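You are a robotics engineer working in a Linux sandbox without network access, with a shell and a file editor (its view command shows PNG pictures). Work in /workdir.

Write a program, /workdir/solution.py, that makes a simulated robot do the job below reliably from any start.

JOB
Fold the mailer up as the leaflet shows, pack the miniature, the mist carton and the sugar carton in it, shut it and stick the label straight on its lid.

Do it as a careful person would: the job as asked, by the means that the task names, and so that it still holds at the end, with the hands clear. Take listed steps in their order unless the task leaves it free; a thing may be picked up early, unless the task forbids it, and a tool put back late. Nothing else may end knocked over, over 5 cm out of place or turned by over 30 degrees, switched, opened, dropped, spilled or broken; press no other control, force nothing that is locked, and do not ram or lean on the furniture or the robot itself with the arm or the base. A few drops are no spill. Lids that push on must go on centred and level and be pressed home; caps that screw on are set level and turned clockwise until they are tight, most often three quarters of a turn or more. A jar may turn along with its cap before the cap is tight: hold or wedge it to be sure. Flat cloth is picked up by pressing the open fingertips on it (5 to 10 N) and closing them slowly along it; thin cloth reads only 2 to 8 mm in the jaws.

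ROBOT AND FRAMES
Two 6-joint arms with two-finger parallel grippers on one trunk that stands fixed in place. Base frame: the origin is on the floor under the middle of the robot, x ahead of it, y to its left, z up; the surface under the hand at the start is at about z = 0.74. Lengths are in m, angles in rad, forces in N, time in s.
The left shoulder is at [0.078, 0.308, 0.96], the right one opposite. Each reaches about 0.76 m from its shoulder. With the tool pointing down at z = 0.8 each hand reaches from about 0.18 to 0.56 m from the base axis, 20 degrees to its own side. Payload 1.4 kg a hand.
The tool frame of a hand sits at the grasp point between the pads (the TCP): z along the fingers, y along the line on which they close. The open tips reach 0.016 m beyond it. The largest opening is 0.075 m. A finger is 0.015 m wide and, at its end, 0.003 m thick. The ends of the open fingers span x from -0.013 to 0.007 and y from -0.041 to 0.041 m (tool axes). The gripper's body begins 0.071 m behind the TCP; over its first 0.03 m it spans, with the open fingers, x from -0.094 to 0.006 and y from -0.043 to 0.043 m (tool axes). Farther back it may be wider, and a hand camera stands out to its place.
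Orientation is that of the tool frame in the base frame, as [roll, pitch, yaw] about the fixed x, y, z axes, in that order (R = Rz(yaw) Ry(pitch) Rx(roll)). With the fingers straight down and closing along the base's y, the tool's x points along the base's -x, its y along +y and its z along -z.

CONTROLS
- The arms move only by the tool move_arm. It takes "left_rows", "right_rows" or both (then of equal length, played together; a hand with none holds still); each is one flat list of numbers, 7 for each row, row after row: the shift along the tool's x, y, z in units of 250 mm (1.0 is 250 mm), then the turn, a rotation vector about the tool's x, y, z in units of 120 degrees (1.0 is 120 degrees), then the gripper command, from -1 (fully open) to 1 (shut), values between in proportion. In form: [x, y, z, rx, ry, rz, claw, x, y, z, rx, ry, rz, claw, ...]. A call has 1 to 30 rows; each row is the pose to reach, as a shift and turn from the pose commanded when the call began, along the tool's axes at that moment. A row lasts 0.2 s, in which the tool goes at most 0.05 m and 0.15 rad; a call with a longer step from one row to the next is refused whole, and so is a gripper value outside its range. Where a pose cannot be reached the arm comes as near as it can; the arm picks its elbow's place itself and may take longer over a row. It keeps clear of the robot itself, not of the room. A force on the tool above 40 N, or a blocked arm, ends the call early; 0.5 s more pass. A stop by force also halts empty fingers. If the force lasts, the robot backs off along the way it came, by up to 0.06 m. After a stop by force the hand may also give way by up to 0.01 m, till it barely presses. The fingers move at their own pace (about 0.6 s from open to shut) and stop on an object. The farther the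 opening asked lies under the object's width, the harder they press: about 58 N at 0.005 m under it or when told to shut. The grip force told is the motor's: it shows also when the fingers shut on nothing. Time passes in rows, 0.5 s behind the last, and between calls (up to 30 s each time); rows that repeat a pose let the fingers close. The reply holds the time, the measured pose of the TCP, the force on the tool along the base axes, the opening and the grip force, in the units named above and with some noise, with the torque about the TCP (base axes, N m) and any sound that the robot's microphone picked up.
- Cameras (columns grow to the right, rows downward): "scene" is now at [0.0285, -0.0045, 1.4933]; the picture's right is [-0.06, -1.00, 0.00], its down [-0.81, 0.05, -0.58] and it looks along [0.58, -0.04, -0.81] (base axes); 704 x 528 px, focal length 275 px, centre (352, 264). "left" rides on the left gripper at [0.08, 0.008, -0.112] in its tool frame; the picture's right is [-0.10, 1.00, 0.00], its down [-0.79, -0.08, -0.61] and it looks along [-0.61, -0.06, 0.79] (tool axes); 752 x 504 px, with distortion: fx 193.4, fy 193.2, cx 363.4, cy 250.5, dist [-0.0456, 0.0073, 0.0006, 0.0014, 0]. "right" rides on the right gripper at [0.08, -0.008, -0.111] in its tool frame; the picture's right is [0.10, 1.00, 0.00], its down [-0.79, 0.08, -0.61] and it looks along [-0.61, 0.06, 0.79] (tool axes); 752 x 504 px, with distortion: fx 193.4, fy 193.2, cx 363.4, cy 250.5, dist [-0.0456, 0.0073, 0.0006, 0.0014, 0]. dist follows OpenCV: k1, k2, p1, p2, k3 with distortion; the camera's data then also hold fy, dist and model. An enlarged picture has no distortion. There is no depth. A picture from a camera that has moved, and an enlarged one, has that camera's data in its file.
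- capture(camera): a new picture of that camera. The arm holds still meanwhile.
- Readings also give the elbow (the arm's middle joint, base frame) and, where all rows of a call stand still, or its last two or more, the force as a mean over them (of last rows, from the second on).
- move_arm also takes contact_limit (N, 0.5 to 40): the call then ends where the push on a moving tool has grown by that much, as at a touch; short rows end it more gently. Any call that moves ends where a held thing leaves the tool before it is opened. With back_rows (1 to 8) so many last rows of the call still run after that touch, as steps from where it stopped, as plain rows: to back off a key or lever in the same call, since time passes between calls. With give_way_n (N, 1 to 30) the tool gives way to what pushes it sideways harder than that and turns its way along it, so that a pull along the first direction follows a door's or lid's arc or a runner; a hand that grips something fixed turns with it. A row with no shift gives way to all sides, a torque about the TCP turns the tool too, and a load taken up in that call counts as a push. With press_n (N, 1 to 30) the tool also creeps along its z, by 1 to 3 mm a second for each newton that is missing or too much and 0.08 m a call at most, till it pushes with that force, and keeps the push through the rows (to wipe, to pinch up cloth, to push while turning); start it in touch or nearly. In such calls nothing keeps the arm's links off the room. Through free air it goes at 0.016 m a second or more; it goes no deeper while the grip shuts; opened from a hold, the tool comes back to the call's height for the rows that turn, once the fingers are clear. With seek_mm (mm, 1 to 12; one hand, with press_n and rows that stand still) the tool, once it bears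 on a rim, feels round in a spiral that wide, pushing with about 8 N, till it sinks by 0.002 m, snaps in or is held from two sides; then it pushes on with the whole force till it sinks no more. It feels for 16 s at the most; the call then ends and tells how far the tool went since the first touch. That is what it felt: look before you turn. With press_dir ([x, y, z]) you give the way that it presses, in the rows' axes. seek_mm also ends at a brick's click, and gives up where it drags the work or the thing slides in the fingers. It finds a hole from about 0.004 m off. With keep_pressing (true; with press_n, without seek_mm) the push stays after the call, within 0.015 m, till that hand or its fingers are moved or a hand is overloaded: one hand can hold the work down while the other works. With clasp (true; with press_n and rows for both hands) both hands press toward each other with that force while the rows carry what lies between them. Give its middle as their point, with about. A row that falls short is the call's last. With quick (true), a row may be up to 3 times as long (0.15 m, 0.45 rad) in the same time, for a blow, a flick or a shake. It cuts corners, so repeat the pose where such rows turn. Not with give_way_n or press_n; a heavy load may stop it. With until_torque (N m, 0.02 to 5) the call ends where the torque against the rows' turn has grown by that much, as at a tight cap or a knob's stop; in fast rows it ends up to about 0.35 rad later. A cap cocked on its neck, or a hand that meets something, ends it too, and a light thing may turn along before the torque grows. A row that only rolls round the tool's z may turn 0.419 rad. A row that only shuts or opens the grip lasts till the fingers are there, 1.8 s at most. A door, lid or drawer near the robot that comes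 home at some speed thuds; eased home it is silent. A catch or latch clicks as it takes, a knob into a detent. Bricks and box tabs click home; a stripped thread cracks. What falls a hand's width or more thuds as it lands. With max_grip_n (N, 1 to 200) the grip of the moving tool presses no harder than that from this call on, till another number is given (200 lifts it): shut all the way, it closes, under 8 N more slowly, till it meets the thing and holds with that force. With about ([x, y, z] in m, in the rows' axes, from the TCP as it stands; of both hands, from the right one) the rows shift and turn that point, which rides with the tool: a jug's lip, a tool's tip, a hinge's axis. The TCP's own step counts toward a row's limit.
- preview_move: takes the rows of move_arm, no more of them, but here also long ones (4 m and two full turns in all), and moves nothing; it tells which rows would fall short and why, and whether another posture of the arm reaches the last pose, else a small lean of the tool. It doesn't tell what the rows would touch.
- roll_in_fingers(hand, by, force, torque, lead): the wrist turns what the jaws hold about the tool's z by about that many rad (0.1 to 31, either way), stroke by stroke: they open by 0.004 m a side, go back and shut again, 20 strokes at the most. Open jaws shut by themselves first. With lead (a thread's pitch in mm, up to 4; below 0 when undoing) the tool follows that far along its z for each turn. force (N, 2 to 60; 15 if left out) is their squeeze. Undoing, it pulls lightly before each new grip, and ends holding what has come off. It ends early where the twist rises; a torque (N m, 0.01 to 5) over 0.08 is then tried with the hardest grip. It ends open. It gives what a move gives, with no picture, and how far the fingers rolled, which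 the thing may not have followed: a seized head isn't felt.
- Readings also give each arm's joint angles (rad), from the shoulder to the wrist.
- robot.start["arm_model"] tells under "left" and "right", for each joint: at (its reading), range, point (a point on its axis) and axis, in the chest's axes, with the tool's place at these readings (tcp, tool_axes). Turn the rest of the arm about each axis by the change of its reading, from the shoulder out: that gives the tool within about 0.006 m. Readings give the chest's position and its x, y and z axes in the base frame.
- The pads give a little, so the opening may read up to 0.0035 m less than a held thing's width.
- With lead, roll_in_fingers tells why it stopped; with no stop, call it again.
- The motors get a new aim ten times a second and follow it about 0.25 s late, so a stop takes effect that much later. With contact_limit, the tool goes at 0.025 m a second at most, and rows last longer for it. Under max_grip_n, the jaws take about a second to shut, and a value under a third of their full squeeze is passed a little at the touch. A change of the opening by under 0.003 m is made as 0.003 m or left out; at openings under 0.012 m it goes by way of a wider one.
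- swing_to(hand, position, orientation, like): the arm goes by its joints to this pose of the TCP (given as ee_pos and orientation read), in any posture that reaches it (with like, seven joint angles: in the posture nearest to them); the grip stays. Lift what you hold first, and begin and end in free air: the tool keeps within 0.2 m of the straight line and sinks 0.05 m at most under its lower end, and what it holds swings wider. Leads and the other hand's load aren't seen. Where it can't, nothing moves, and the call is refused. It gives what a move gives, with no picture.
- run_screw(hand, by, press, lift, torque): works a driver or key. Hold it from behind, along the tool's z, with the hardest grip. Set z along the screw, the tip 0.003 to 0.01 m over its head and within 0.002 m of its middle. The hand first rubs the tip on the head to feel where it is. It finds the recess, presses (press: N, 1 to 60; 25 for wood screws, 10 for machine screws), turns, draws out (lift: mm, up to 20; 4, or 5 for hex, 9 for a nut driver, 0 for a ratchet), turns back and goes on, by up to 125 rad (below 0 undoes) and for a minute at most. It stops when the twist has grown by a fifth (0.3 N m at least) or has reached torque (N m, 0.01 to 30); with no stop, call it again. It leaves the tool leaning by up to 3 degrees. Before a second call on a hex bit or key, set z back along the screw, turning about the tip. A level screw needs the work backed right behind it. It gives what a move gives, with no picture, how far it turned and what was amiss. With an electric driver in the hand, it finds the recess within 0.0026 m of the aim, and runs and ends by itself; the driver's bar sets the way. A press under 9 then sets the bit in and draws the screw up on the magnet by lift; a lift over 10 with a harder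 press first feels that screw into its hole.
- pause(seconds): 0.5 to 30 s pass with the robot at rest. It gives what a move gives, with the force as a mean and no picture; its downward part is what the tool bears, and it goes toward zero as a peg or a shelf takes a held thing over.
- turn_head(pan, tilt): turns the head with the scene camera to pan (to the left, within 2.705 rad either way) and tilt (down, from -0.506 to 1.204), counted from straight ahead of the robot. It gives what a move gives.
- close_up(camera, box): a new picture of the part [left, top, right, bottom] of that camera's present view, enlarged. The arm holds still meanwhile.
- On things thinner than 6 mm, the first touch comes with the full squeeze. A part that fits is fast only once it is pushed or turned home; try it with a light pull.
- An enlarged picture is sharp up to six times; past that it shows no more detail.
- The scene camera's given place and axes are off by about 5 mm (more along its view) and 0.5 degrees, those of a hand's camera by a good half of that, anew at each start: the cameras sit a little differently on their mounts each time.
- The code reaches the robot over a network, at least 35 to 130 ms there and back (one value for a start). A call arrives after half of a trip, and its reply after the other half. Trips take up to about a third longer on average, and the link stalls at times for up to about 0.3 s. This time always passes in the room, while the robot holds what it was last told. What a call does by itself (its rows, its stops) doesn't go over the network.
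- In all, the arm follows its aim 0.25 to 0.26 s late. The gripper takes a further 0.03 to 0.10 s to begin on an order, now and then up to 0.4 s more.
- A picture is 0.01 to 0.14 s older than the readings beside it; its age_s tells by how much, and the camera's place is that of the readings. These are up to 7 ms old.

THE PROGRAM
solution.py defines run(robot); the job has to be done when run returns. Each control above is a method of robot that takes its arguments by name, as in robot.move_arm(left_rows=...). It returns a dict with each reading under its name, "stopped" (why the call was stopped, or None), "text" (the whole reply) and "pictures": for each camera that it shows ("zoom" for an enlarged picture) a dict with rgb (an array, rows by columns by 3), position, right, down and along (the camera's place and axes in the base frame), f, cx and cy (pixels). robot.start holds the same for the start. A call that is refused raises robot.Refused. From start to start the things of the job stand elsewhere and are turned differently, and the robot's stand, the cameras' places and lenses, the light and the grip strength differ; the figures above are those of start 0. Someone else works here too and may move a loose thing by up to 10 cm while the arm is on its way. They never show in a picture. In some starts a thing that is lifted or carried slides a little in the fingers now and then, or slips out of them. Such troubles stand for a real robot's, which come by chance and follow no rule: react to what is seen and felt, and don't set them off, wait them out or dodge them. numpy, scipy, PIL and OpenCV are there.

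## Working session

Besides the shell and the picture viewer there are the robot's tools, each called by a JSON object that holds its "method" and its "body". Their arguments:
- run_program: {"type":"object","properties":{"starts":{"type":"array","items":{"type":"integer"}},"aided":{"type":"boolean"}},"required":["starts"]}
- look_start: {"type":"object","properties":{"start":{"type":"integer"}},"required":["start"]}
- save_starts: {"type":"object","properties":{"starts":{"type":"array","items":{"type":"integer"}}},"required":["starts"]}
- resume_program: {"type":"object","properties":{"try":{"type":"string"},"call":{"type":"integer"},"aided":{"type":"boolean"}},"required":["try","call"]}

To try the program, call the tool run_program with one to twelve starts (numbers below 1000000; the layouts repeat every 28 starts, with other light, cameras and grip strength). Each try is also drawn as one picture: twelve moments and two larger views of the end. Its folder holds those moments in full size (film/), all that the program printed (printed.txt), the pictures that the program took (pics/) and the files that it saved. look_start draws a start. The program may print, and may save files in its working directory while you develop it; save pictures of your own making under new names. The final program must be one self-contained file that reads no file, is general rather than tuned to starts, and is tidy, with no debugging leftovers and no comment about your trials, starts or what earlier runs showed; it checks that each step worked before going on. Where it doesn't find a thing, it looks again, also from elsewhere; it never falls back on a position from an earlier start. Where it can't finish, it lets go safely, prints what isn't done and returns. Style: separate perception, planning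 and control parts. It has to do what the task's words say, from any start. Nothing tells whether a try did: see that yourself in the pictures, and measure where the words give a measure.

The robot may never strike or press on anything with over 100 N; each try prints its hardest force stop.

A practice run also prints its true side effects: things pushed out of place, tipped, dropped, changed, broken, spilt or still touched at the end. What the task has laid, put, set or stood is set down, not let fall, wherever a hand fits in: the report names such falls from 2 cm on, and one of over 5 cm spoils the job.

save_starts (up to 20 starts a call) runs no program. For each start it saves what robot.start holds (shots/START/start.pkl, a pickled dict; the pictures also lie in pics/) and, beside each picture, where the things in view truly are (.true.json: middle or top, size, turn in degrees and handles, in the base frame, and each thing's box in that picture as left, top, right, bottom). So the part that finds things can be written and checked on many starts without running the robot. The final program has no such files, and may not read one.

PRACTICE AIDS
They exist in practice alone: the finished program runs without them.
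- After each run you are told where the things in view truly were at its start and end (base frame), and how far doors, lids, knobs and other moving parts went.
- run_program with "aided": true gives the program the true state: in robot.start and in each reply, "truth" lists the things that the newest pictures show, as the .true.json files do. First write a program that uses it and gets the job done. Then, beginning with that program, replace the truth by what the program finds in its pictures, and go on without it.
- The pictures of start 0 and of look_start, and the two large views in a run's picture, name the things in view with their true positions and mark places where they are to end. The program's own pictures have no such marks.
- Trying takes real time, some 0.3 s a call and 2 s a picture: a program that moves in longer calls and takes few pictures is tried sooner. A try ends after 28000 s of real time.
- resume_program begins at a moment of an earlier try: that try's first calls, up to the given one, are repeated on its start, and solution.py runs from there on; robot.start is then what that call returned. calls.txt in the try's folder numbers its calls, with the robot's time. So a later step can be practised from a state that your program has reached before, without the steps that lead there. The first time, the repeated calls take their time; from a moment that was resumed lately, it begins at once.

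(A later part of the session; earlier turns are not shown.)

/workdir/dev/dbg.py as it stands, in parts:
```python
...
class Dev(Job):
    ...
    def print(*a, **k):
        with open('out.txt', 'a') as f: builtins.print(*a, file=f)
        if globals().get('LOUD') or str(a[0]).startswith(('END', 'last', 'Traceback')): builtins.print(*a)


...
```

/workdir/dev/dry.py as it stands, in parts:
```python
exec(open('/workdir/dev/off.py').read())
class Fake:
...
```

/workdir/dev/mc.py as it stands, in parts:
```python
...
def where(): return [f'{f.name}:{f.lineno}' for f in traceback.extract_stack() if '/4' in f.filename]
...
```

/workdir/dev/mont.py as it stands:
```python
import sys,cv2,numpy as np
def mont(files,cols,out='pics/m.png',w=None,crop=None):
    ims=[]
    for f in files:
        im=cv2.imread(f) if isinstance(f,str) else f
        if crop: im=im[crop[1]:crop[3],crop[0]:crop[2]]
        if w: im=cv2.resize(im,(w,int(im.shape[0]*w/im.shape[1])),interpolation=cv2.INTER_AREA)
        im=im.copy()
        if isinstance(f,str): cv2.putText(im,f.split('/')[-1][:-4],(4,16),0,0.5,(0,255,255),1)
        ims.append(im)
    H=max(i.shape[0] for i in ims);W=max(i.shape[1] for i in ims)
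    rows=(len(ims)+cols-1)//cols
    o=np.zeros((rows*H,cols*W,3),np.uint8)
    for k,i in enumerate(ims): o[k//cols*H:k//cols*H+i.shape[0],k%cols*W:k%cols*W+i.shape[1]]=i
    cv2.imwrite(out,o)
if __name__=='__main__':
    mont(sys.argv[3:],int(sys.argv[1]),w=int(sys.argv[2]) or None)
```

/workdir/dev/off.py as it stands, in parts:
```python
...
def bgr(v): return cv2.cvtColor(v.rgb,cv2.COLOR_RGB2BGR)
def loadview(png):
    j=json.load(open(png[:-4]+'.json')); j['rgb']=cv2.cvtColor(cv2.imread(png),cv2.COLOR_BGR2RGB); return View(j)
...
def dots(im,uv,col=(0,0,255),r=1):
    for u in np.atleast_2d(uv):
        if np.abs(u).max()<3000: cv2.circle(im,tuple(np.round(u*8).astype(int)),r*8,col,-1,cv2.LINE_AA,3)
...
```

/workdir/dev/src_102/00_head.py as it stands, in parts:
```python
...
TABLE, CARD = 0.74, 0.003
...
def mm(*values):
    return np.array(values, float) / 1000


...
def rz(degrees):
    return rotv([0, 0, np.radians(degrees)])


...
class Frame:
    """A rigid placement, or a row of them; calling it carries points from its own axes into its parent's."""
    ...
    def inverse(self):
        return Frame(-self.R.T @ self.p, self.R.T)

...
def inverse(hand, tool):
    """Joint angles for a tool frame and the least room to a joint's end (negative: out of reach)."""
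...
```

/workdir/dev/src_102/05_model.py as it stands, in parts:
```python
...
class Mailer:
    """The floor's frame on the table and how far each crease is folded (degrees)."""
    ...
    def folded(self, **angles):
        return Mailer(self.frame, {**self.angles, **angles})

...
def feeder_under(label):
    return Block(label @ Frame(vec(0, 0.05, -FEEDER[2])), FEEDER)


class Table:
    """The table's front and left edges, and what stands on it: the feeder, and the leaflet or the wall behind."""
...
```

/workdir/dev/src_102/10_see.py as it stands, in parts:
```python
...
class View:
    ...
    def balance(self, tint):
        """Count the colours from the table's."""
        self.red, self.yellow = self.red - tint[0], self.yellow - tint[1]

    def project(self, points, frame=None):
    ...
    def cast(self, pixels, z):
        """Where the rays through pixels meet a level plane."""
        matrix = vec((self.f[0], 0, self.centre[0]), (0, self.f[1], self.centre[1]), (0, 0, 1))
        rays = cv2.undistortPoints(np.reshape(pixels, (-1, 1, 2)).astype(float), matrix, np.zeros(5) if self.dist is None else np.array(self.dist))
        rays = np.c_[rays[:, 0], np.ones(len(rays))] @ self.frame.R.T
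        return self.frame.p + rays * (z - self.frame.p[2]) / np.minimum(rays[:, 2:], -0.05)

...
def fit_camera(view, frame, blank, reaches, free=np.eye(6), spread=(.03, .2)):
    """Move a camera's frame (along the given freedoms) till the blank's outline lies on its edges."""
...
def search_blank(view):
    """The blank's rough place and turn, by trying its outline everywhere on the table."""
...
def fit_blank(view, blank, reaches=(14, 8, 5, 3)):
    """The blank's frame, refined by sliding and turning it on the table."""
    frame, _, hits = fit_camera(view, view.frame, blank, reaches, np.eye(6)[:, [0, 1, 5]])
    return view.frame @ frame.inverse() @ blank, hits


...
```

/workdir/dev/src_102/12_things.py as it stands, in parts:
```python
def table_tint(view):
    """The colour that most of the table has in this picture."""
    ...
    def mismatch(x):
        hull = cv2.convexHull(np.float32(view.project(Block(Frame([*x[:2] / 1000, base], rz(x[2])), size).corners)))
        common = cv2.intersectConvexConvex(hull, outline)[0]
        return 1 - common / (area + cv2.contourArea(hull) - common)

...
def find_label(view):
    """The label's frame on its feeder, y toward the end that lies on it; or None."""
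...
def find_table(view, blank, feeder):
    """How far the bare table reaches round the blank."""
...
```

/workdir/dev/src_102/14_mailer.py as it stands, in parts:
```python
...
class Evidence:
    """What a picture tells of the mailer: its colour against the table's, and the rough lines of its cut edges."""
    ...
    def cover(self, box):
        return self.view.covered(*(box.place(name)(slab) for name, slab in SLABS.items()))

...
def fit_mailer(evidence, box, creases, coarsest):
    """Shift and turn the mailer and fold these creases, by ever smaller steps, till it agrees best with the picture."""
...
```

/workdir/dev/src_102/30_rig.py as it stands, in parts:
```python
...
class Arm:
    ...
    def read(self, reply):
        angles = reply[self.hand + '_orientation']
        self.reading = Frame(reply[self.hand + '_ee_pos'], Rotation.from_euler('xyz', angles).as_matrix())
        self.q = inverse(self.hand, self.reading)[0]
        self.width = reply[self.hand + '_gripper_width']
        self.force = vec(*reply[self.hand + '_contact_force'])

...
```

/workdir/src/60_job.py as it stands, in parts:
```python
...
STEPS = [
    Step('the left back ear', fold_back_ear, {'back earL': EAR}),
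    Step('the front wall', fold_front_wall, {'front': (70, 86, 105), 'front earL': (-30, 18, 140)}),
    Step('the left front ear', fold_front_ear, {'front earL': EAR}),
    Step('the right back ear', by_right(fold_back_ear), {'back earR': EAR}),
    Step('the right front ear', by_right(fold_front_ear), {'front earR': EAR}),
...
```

View /workdir/pics/m.png

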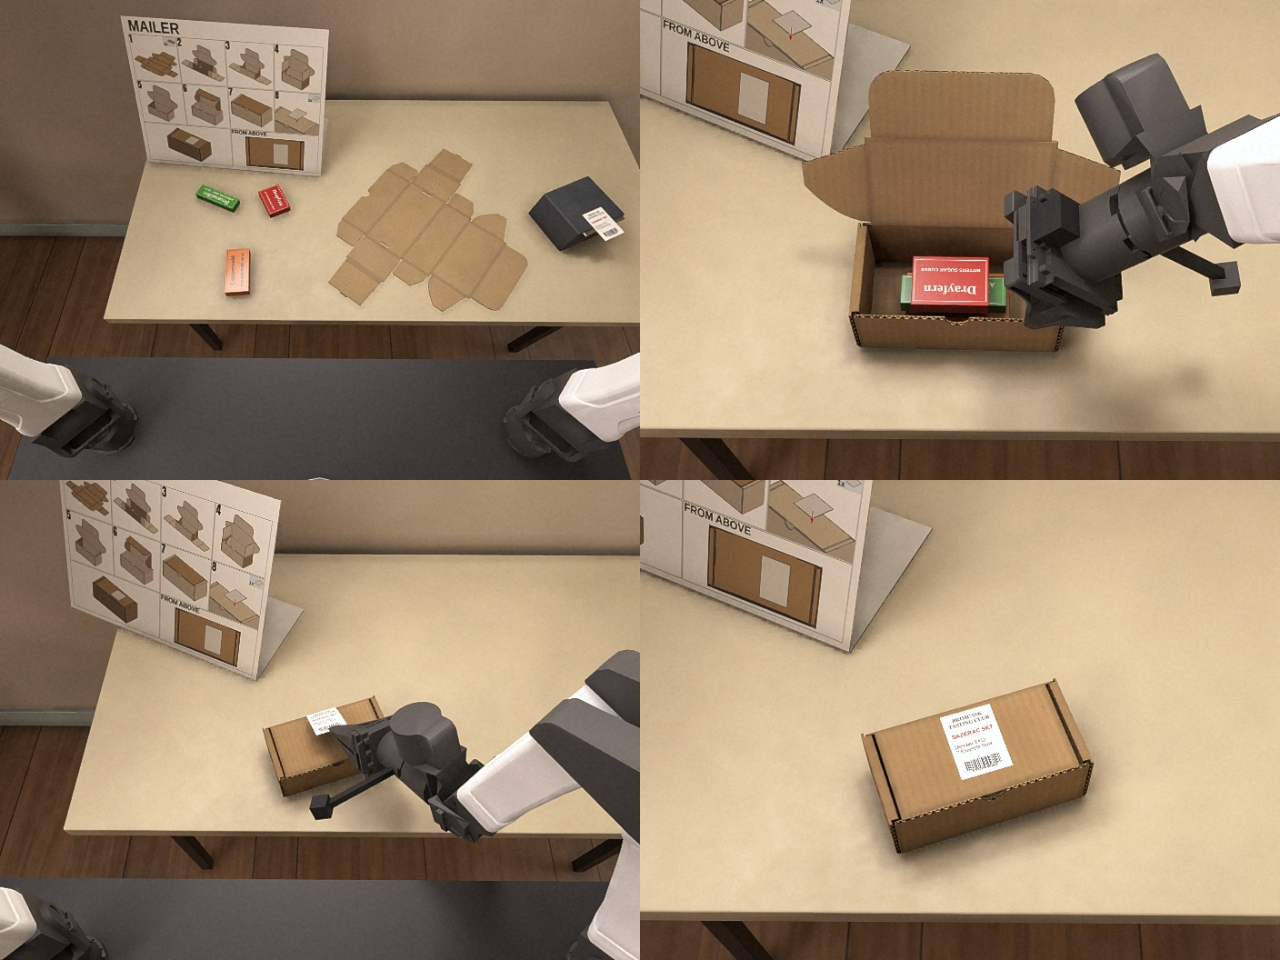

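```bash
cd /workdir && grep -n "class Table" -A32 src/05_model.py && grep -n "class View" -A75 src/10_see.py && cat > /tmp/t20.py <<'E'
exec(open('/workdir/dev/off.py').read())
ims=[]
for s in (20,21,22,23,24,25,26,27,338,343,351,355):
    d=f'/workdir/runs/102_start{s}/pics/'
    fs=sorted(glob.glob(d+'*_zoom.png'),key=lambda f:int(os.path.basename(f).split('_')[0]))
    sc=sorted(glob.glob(d+'*_scene.png'))
    blank,score=search_blank(loadview(sc[-1] if len(sc)<3 else sc[1]))
    v=loadview(fs[0]); blank=fit_blank(v,blank)[0]
    v=loadview(fs[1]); tint=table_tint(v); v.balance(tint)
    label=find_label(v)
    t=find_table(v,blank,feeder_under(label))
    im=bgr(v)
    dots(im,v.project(np.c_[t.far,Table.ACROSS,np.full(len(t.far),TABLE)]),r=2)
    cv2.putText(im,str(s),(4,24),0,0.8,(0,0,255),2)
    ims.append(cv2.resize(im,(480,360),interpolation=cv2.INTER_AREA))
cv2.imwrite('/workdir/pics/m.png',np.vstack([np.hstack(ims[i:i+3]) for i in range(0,12,3)]))
E
python3 /tmp/t20.py
```

```text
126:class Table:
127-    """The table's front and left edges, and what stands on it: the feeder, and the leaflet or the wall behind."""
128-
129-    ACROSS = np.arange(-0.75, 0.75, 0.005)
130-
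131-    def __init__(self, front, left, far, feeder):
132-        self.front, self.left, self.feeder = front, left, feeder
133-        far = np.where(self.ACROSS < left - 0.02, far, np.interp(left - 0.02, self.ACROSS, far))
134-        self.far = grey_erosion(far, structure=-3 * np.abs(np.arange(-0.1, 0.101, 0.005)))
135-
136-    def inside(self, points):
137-        """How far points lie inside the edges."""
138-        return np.minimum(points[..., 0] - self.front, self.left - points[..., 1])
139-
140-    def clearance(self, points):
141-        """How far points are from what stands on the table."""
142-        behind = np.interp(points[..., 1], self.ACROSS, self.far) + 0.15 * (points[..., 2] - TABLE) - points[..., 0]
143-        return np.minimum(behind, self.feeder.distance(points))
144-
145-
146-# Height over the fingertip, the finger's two edges (tool x) and its thickness there, in mm.
147-FINGER = np.array([(0, -6, 4, 2.5), (4, -11, 6, 3), (16, -22, 6, 4.5), (28, -34, 6, 6), (48, -58, 6, 14), (60, -78, 6, 19),
148-                   (68, -98, 6, 22), (86, -98, 6, 22)]) / 1000
149-
150-
151-@lru_cache(maxsize=None)
152-def hand_pieces(half_opening):
153-    """Points on the fingers, the body, the motor, the camera and its stalk in the tool's frame (opening in mm)."""
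154-    finger = []
155-    for up in np.r_[0:0.03:0.005, 0.03:0.087:0.008]:
156-        a, b, thick = (np.interp(up, FINGER[:, 0], FINGER[:, k]) for k in (1, 2, 3))
157-        finger += [(x, half_opening / 1000 + t, TIP - up) for x in np.linspace(a, b, 2 + int((b - a) / 0.014)) for t in (0, thick)]
158-    motor = [(-0.044 + 0.03 * cos(a), 0.03 * sin(a), z) for a in range(0, 360, 45) for z in np.arange(-0.2, -0.095, 0.02)]
7:class View:
8-    """A picture and the frame (right, down, along) of the camera that took it."""
9-
10-    def __init__(self, picture):
11-        self.rgb = np.ascontiguousarray(picture['rgb'])
12-        axes = np.array([picture['right'], picture['down'], picture['along']], float).T
13-        self.frame = Frame(picture['position'], Rotation.from_matrix(axes).as_matrix())
14-        self.f = vec(picture['f'], picture.get('fy', picture['f']))
15-        self.centre = vec(picture['cx'], picture['cy'])
16-        self.dist = picture.get('dist')
17-        self.size = vec(self.rgb.shape[1], self.rgb.shape[0])
18-        smooth = cv2.GaussianBlur(self.rgb.astype(np.float32), (0, 0), 0.8) + 4
19-        self.log = np.log(smooth)
20-        self.light, self.glaring = smooth.mean(2), smooth.max(2) > 250
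21-        self.red, self.yellow = self.log[..., 0] - self.log[..., 1], self.log[..., 1] - self.log[..., 2]
22-        self.brown = self.red + 0.3 * self.yellow
23-
24-    def balance(self, tint):
25-        """Count the colours from the table's."""
26-        self.red, self.yellow = self.red - tint[0], self.yellow - tint[1]
27-
28-    def project(self, points, frame=None):
29-        frame = frame or self.frame
30-        d = (np.asarray(points) - frame.p) @ frame.R
31-        depth = np.maximum(d[..., 2], 1e-3)
32-        x, y = d[..., 0] / depth, d[..., 1] / depth
33-        if self.dist is not None:
34-            k1, k2, p1, p2, _ = self.dist
35-            r2 = np.minimum(x * x + y * y, 9.)
36-            s = 1 + k1 * r2 + k2 * r2 * r2
37-            x, y = x * s + 2 * p1 * x * y + p2 * (r2 + 2 * x * x), y * s + p1 * (r2 + 2 * y * y) + 2 * p2 * x * y
38-        return np.stack([x, y], -1) * self.f + self.centre
39-
40-    def cast(self, pixels, z):
41-        """Where the rays through pixels meet a level plane."""
42-        matrix = vec((self.f[0], 0, self.centre[0]), (0, self.f[1], self.centre[1]), (0, 0, 1))
43-        rays = cv2.undistortPoints(np.reshape(pixels, (-1, 1, 2)).astype(float), matrix, np.zeros(5) if self.dist is None else np.array(self.dist))
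44-        rays = np.c_[rays[:, 0], np.ones(len(rays))] @ self.frame.R.T
45-        return self.frame.p + rays * (z - self.frame.p[2]) / np.minimum(rays[:, 2:], -0.05)
46-
47-    def covered(self, *shapes):
48-        """Which pixels the hulls of these sets of points cover."""
49-        image = np.zeros(self.light.shape, np.uint8)
50-        for points in shapes:
51-            cv2.fillConvexPoly(image, cv2.convexHull(np.int32(np.clip(self.project(points), -4e3, 4e3) * 16)), 1, shift=4)
52-        return image > 0
53-
54-    def shows(self, pixels, border=5):
55-        return np.all((pixels > border) & (pixels < self.size - border), -1)
56-
57-    def sample(self, image, pixels):
58-        return map_coordinates(image, [pixels[..., 1], pixels[..., 0]], order=1, mode='nearest')
59-
60-    def rectified(self, image, plane, xs, ys):
61-        """The image as it lies on a plane's x-y grid (rows follow ys), and where the picture covers it."""
62-        grid = np.stack([*np.meshgrid(xs, ys), np.zeros((len(ys), len(xs)))], -1)
63-        pixels = self.project(plane(grid)).astype(np.float32)
64-        return cv2.remap(image, pixels[..., 0], pixels[..., 1], cv2.INTER_LINEAR), self.shows(pixels, 1)
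65-
66-
67-class Edges:
68-    """Places in a picture where the card ends, searched for across the expected outline."""
69-
70-    def __init__(self, view, frame, points, normals, reach):
71-        pixels = view.project(points, frame)
72-        tangent = view.project(points + 1e-4 * np.cross([0, 0, 1], normals), frame) - pixels
73-        across = tangent[:, ::-1] * [1, -1] / np.maximum(np.linalg.norm(tangent, axis=1), 1e-9)[:, None]
74-        across *= np.sign(np.sum(across * (view.project(points + 1e-4 * normals, frame) - pixels), 1))[:, None]
75-        steps = np.arange(-reach - 2, reach + 2.1, 0.5)
76-        probes = pixels[:, None] + steps[None, :, None] * across[:, None]
77-        brown, light = view.sample(view.brown, probes), view.sample(view.light, probes)
78-        drop = sum(brown[:, k:k - 8] - brown[:, 8 - k:len(steps) - k] for k in range(3)) / 3
79-        drop[(light[:, :-8] < 50) | (light[:, 8:] < 60)] = 0
80-        ahead = (points - frame.p) @ frame.R[:, 2] > 0.35 * np.linalg.norm(points - frame.p, axis=1)
81-        self.keep = ahead & view.shows(pixels) & (drop.max(1) > 0.05)
82-        self.view, self.points, self.across = view, points[self.keep], across[self.keep]
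```

View /workdir/pics/m.png

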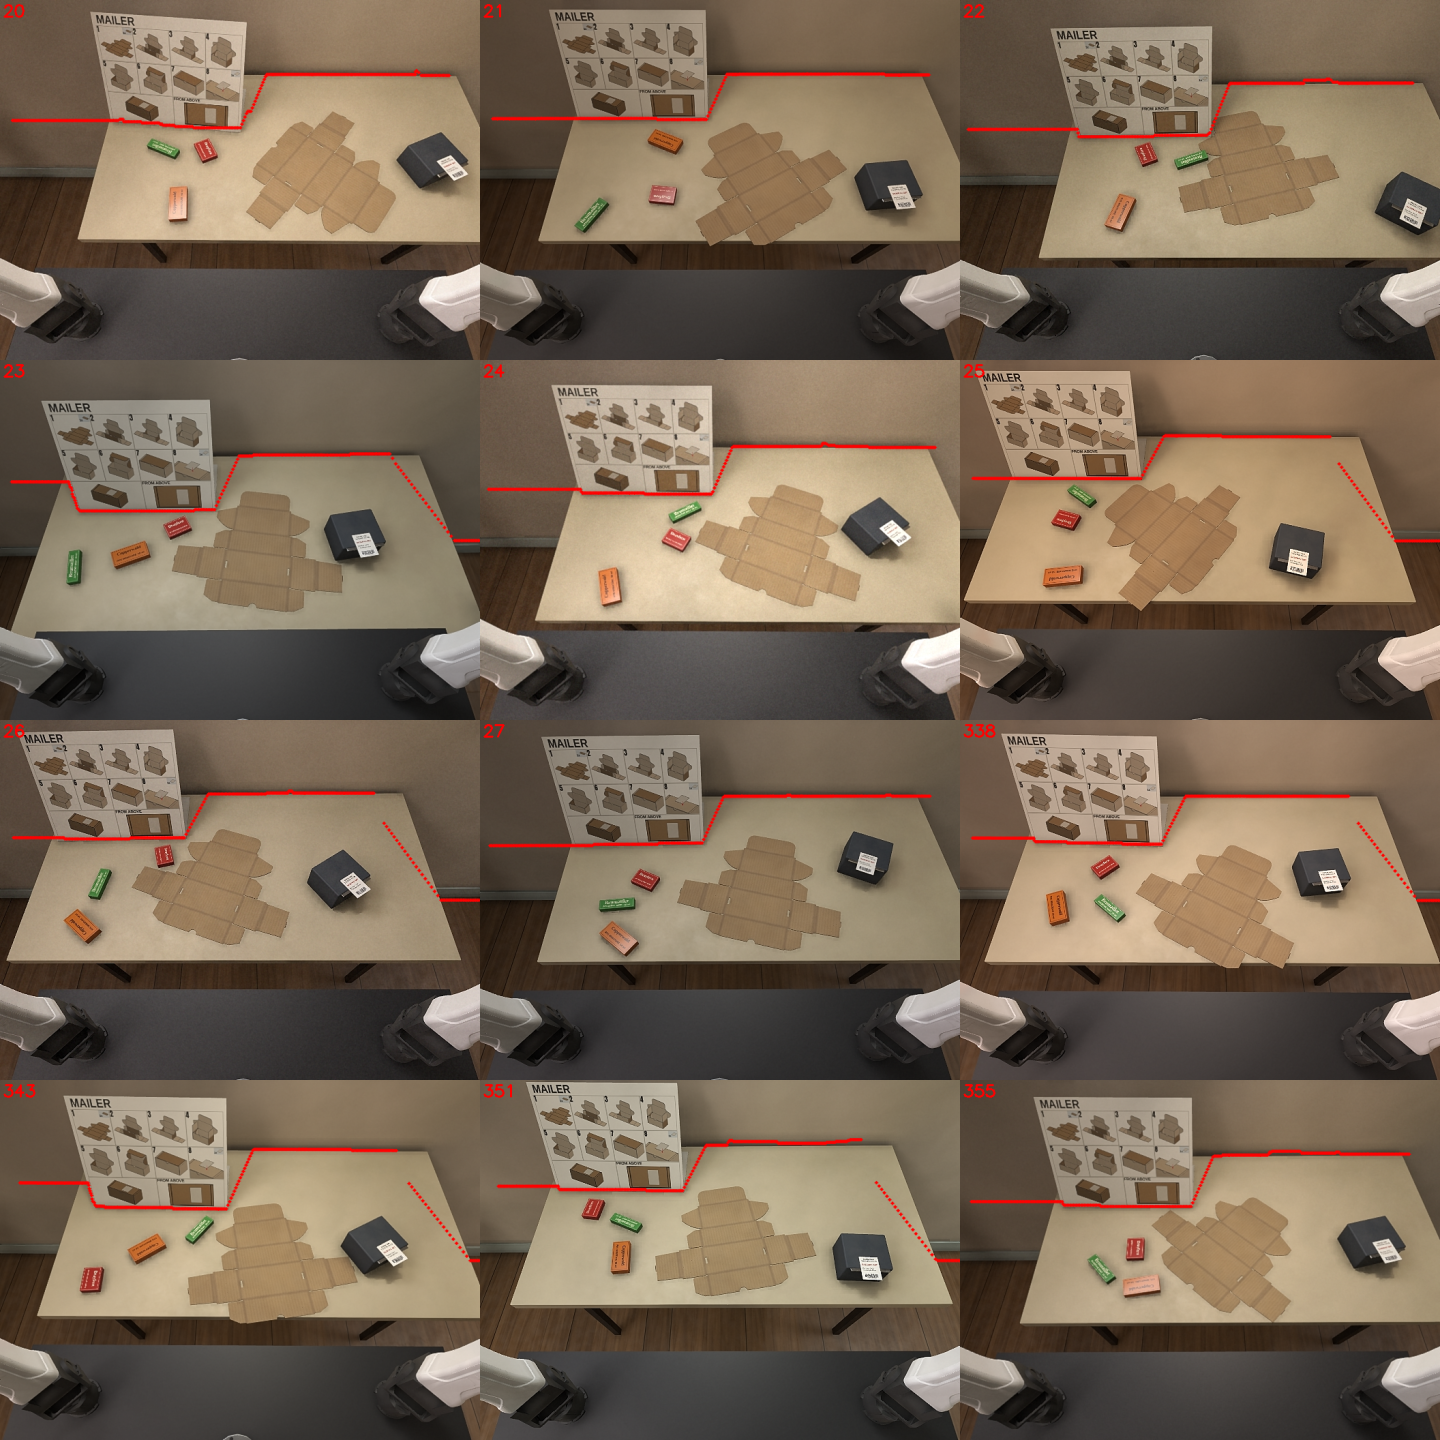

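```bash
cd /workdir && cat > /tmp/t20b.py <<'E'
exec(open('/workdir/dev/off.py').read())
ims=[]
shut=Mailer(Frame())
for st in STEPS: shut=shut.folded(**st.usual)
for s in (20,21,22,23,24,25,26,27,338,343,351,355):
    d=f'/workdir/runs/102_start{s}/pics/'
    fs=sorted(glob.glob(d+'*_zoom.png'),key=lambda f:int(os.path.basename(f).split('_')[0]))
    sc=sorted(glob.glob(d+'*_scene.png'))
    blank,score=search_blank(loadview(sc[-1] if len(sc)<3 else sc[1]))
    v=loadview(fs[0]); blank=fit_blank(v,blank)[0]
    E=fit_camera(v, v.frame, blank, (3, 2), spread=(.005, .01))[0] @ v.frame.inverse()
    v=loadview(fs[1]); v.frame=E@v.frame; tint=table_tint(v); v.balance(tint)
    label=find_label(v)
    t=find_table(v,blank,feeder_under(label))
    v=loadview(fs[-1]); v.frame=E@v.frame; v.balance(tint)
    ev=Evidence(v,t,[])
    c=v.cast(v.size/2,TABLE+0.04)[0]
    best=max((fit_mailer(ev,Mailer(Frame([c[0],c[1],TABLE],rz(y))@Frame(mm(0,-50,0)),shut.angles),[],32) for y in (-130,-110,-90,-70,-50)),key=ev.score)
    print(s,best.frame.p.round(3),round(best.frame.yaw),round(ev.mismatch(best),3))
    im=bgr(v); sign=np.where(ev.cover(best),-1,1); im[sign*ev.card>0.5]=(0,0,255)
    cv2.putText(im,str(s),(4,24),0,0.8,(0,0,255),2)
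    ims.append(cv2.resize(im,(480,360),interpolation=cv2.INTER_AREA))
cv2.imwrite('/workdir/pics/m.png',np.vstack([np.hstack(ims[i:i+3]) for i in range(0,12,3)]))
E
python3 /tmp/t20b.py
```

```text
20 [0.399 0.01  0.74 ] -71 0.154
21 [ 0.403 -0.119  0.74 ] -70 0.045
22 [ 0.426 -0.055  0.74 ] -76 0.054
23 [ 0.421 -0.01   0.74 ] -83 0.038
24 [0.393 0.011 0.74 ] -72 0.043
25 [ 0.416 -0.015  0.74 ] -85 0.067
26 [0.392 0.027 0.74 ] -75 0.054
27 [ 0.399 -0.018  0.74 ] -86 0.048
338 [ 0.414 -0.041  0.74 ] -85 0.047
343 [ 0.399 -0.001  0.74 ] -76 0.038
351 [ 0.405 -0.018  0.74 ] -87 0.055
355 [ 0.421 -0.033  0.74 ] -81 0.038
```

View /workdir/pics/m.png

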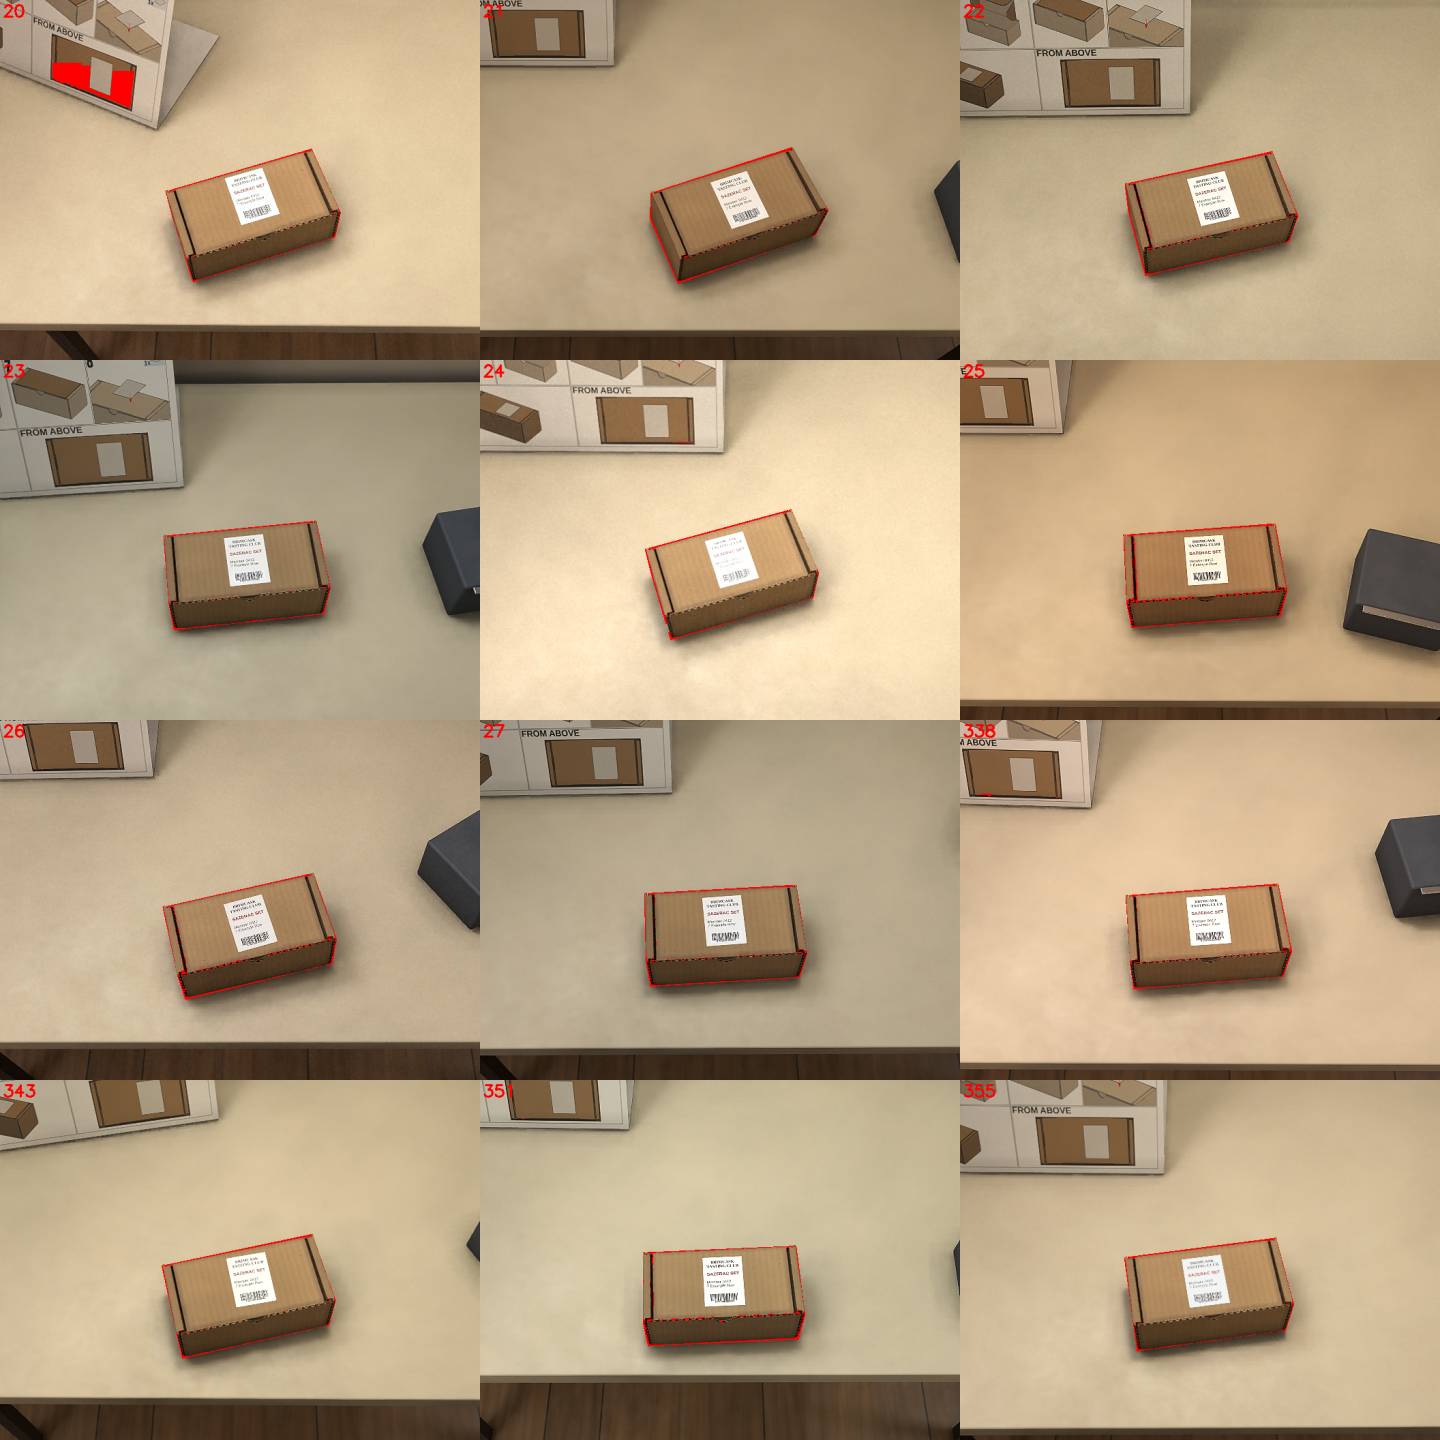

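```bash
cd /workdir && ls runs/102_start20 runs/102_start20/film | head -40; python3 - <<'E'
import glob,cv2,numpy as np,os
ims=[]
for s in (20,343):
    fs=sorted(glob.glob(f'runs/102_start{s}/pics/*_zoom.png'),key=lambda f:int(os.path.basename(f).split('_')[0]))
    for f in fs[1:21]:
        im=cv2.resize(cv2.imread(f),(300,225),interpolation=cv2.INTER_AREA); cv2.putText(im,f'{s} '+os.path.basename(f)[:4],(4,16),0,0.55,(0,0,255),2); ims.append(im)
cv2.imwrite('pics/m.png',np.vstack([np.hstack(ims[i:i+5]) for i in range(0,40,5)]))
E
```

```text
runs/102_start20:
calls.txt
film
film.png
pics
printed.txt
solution.py

runs/102_start20/film:
00_0s.png
01_37s.png
02_88s.png
03_129s.png
04_194s.png
05_306s.png
06_420s.png
07_657s.png
08_769s.png
09_899s.png
10_1110s.png
11_1281s.png
```

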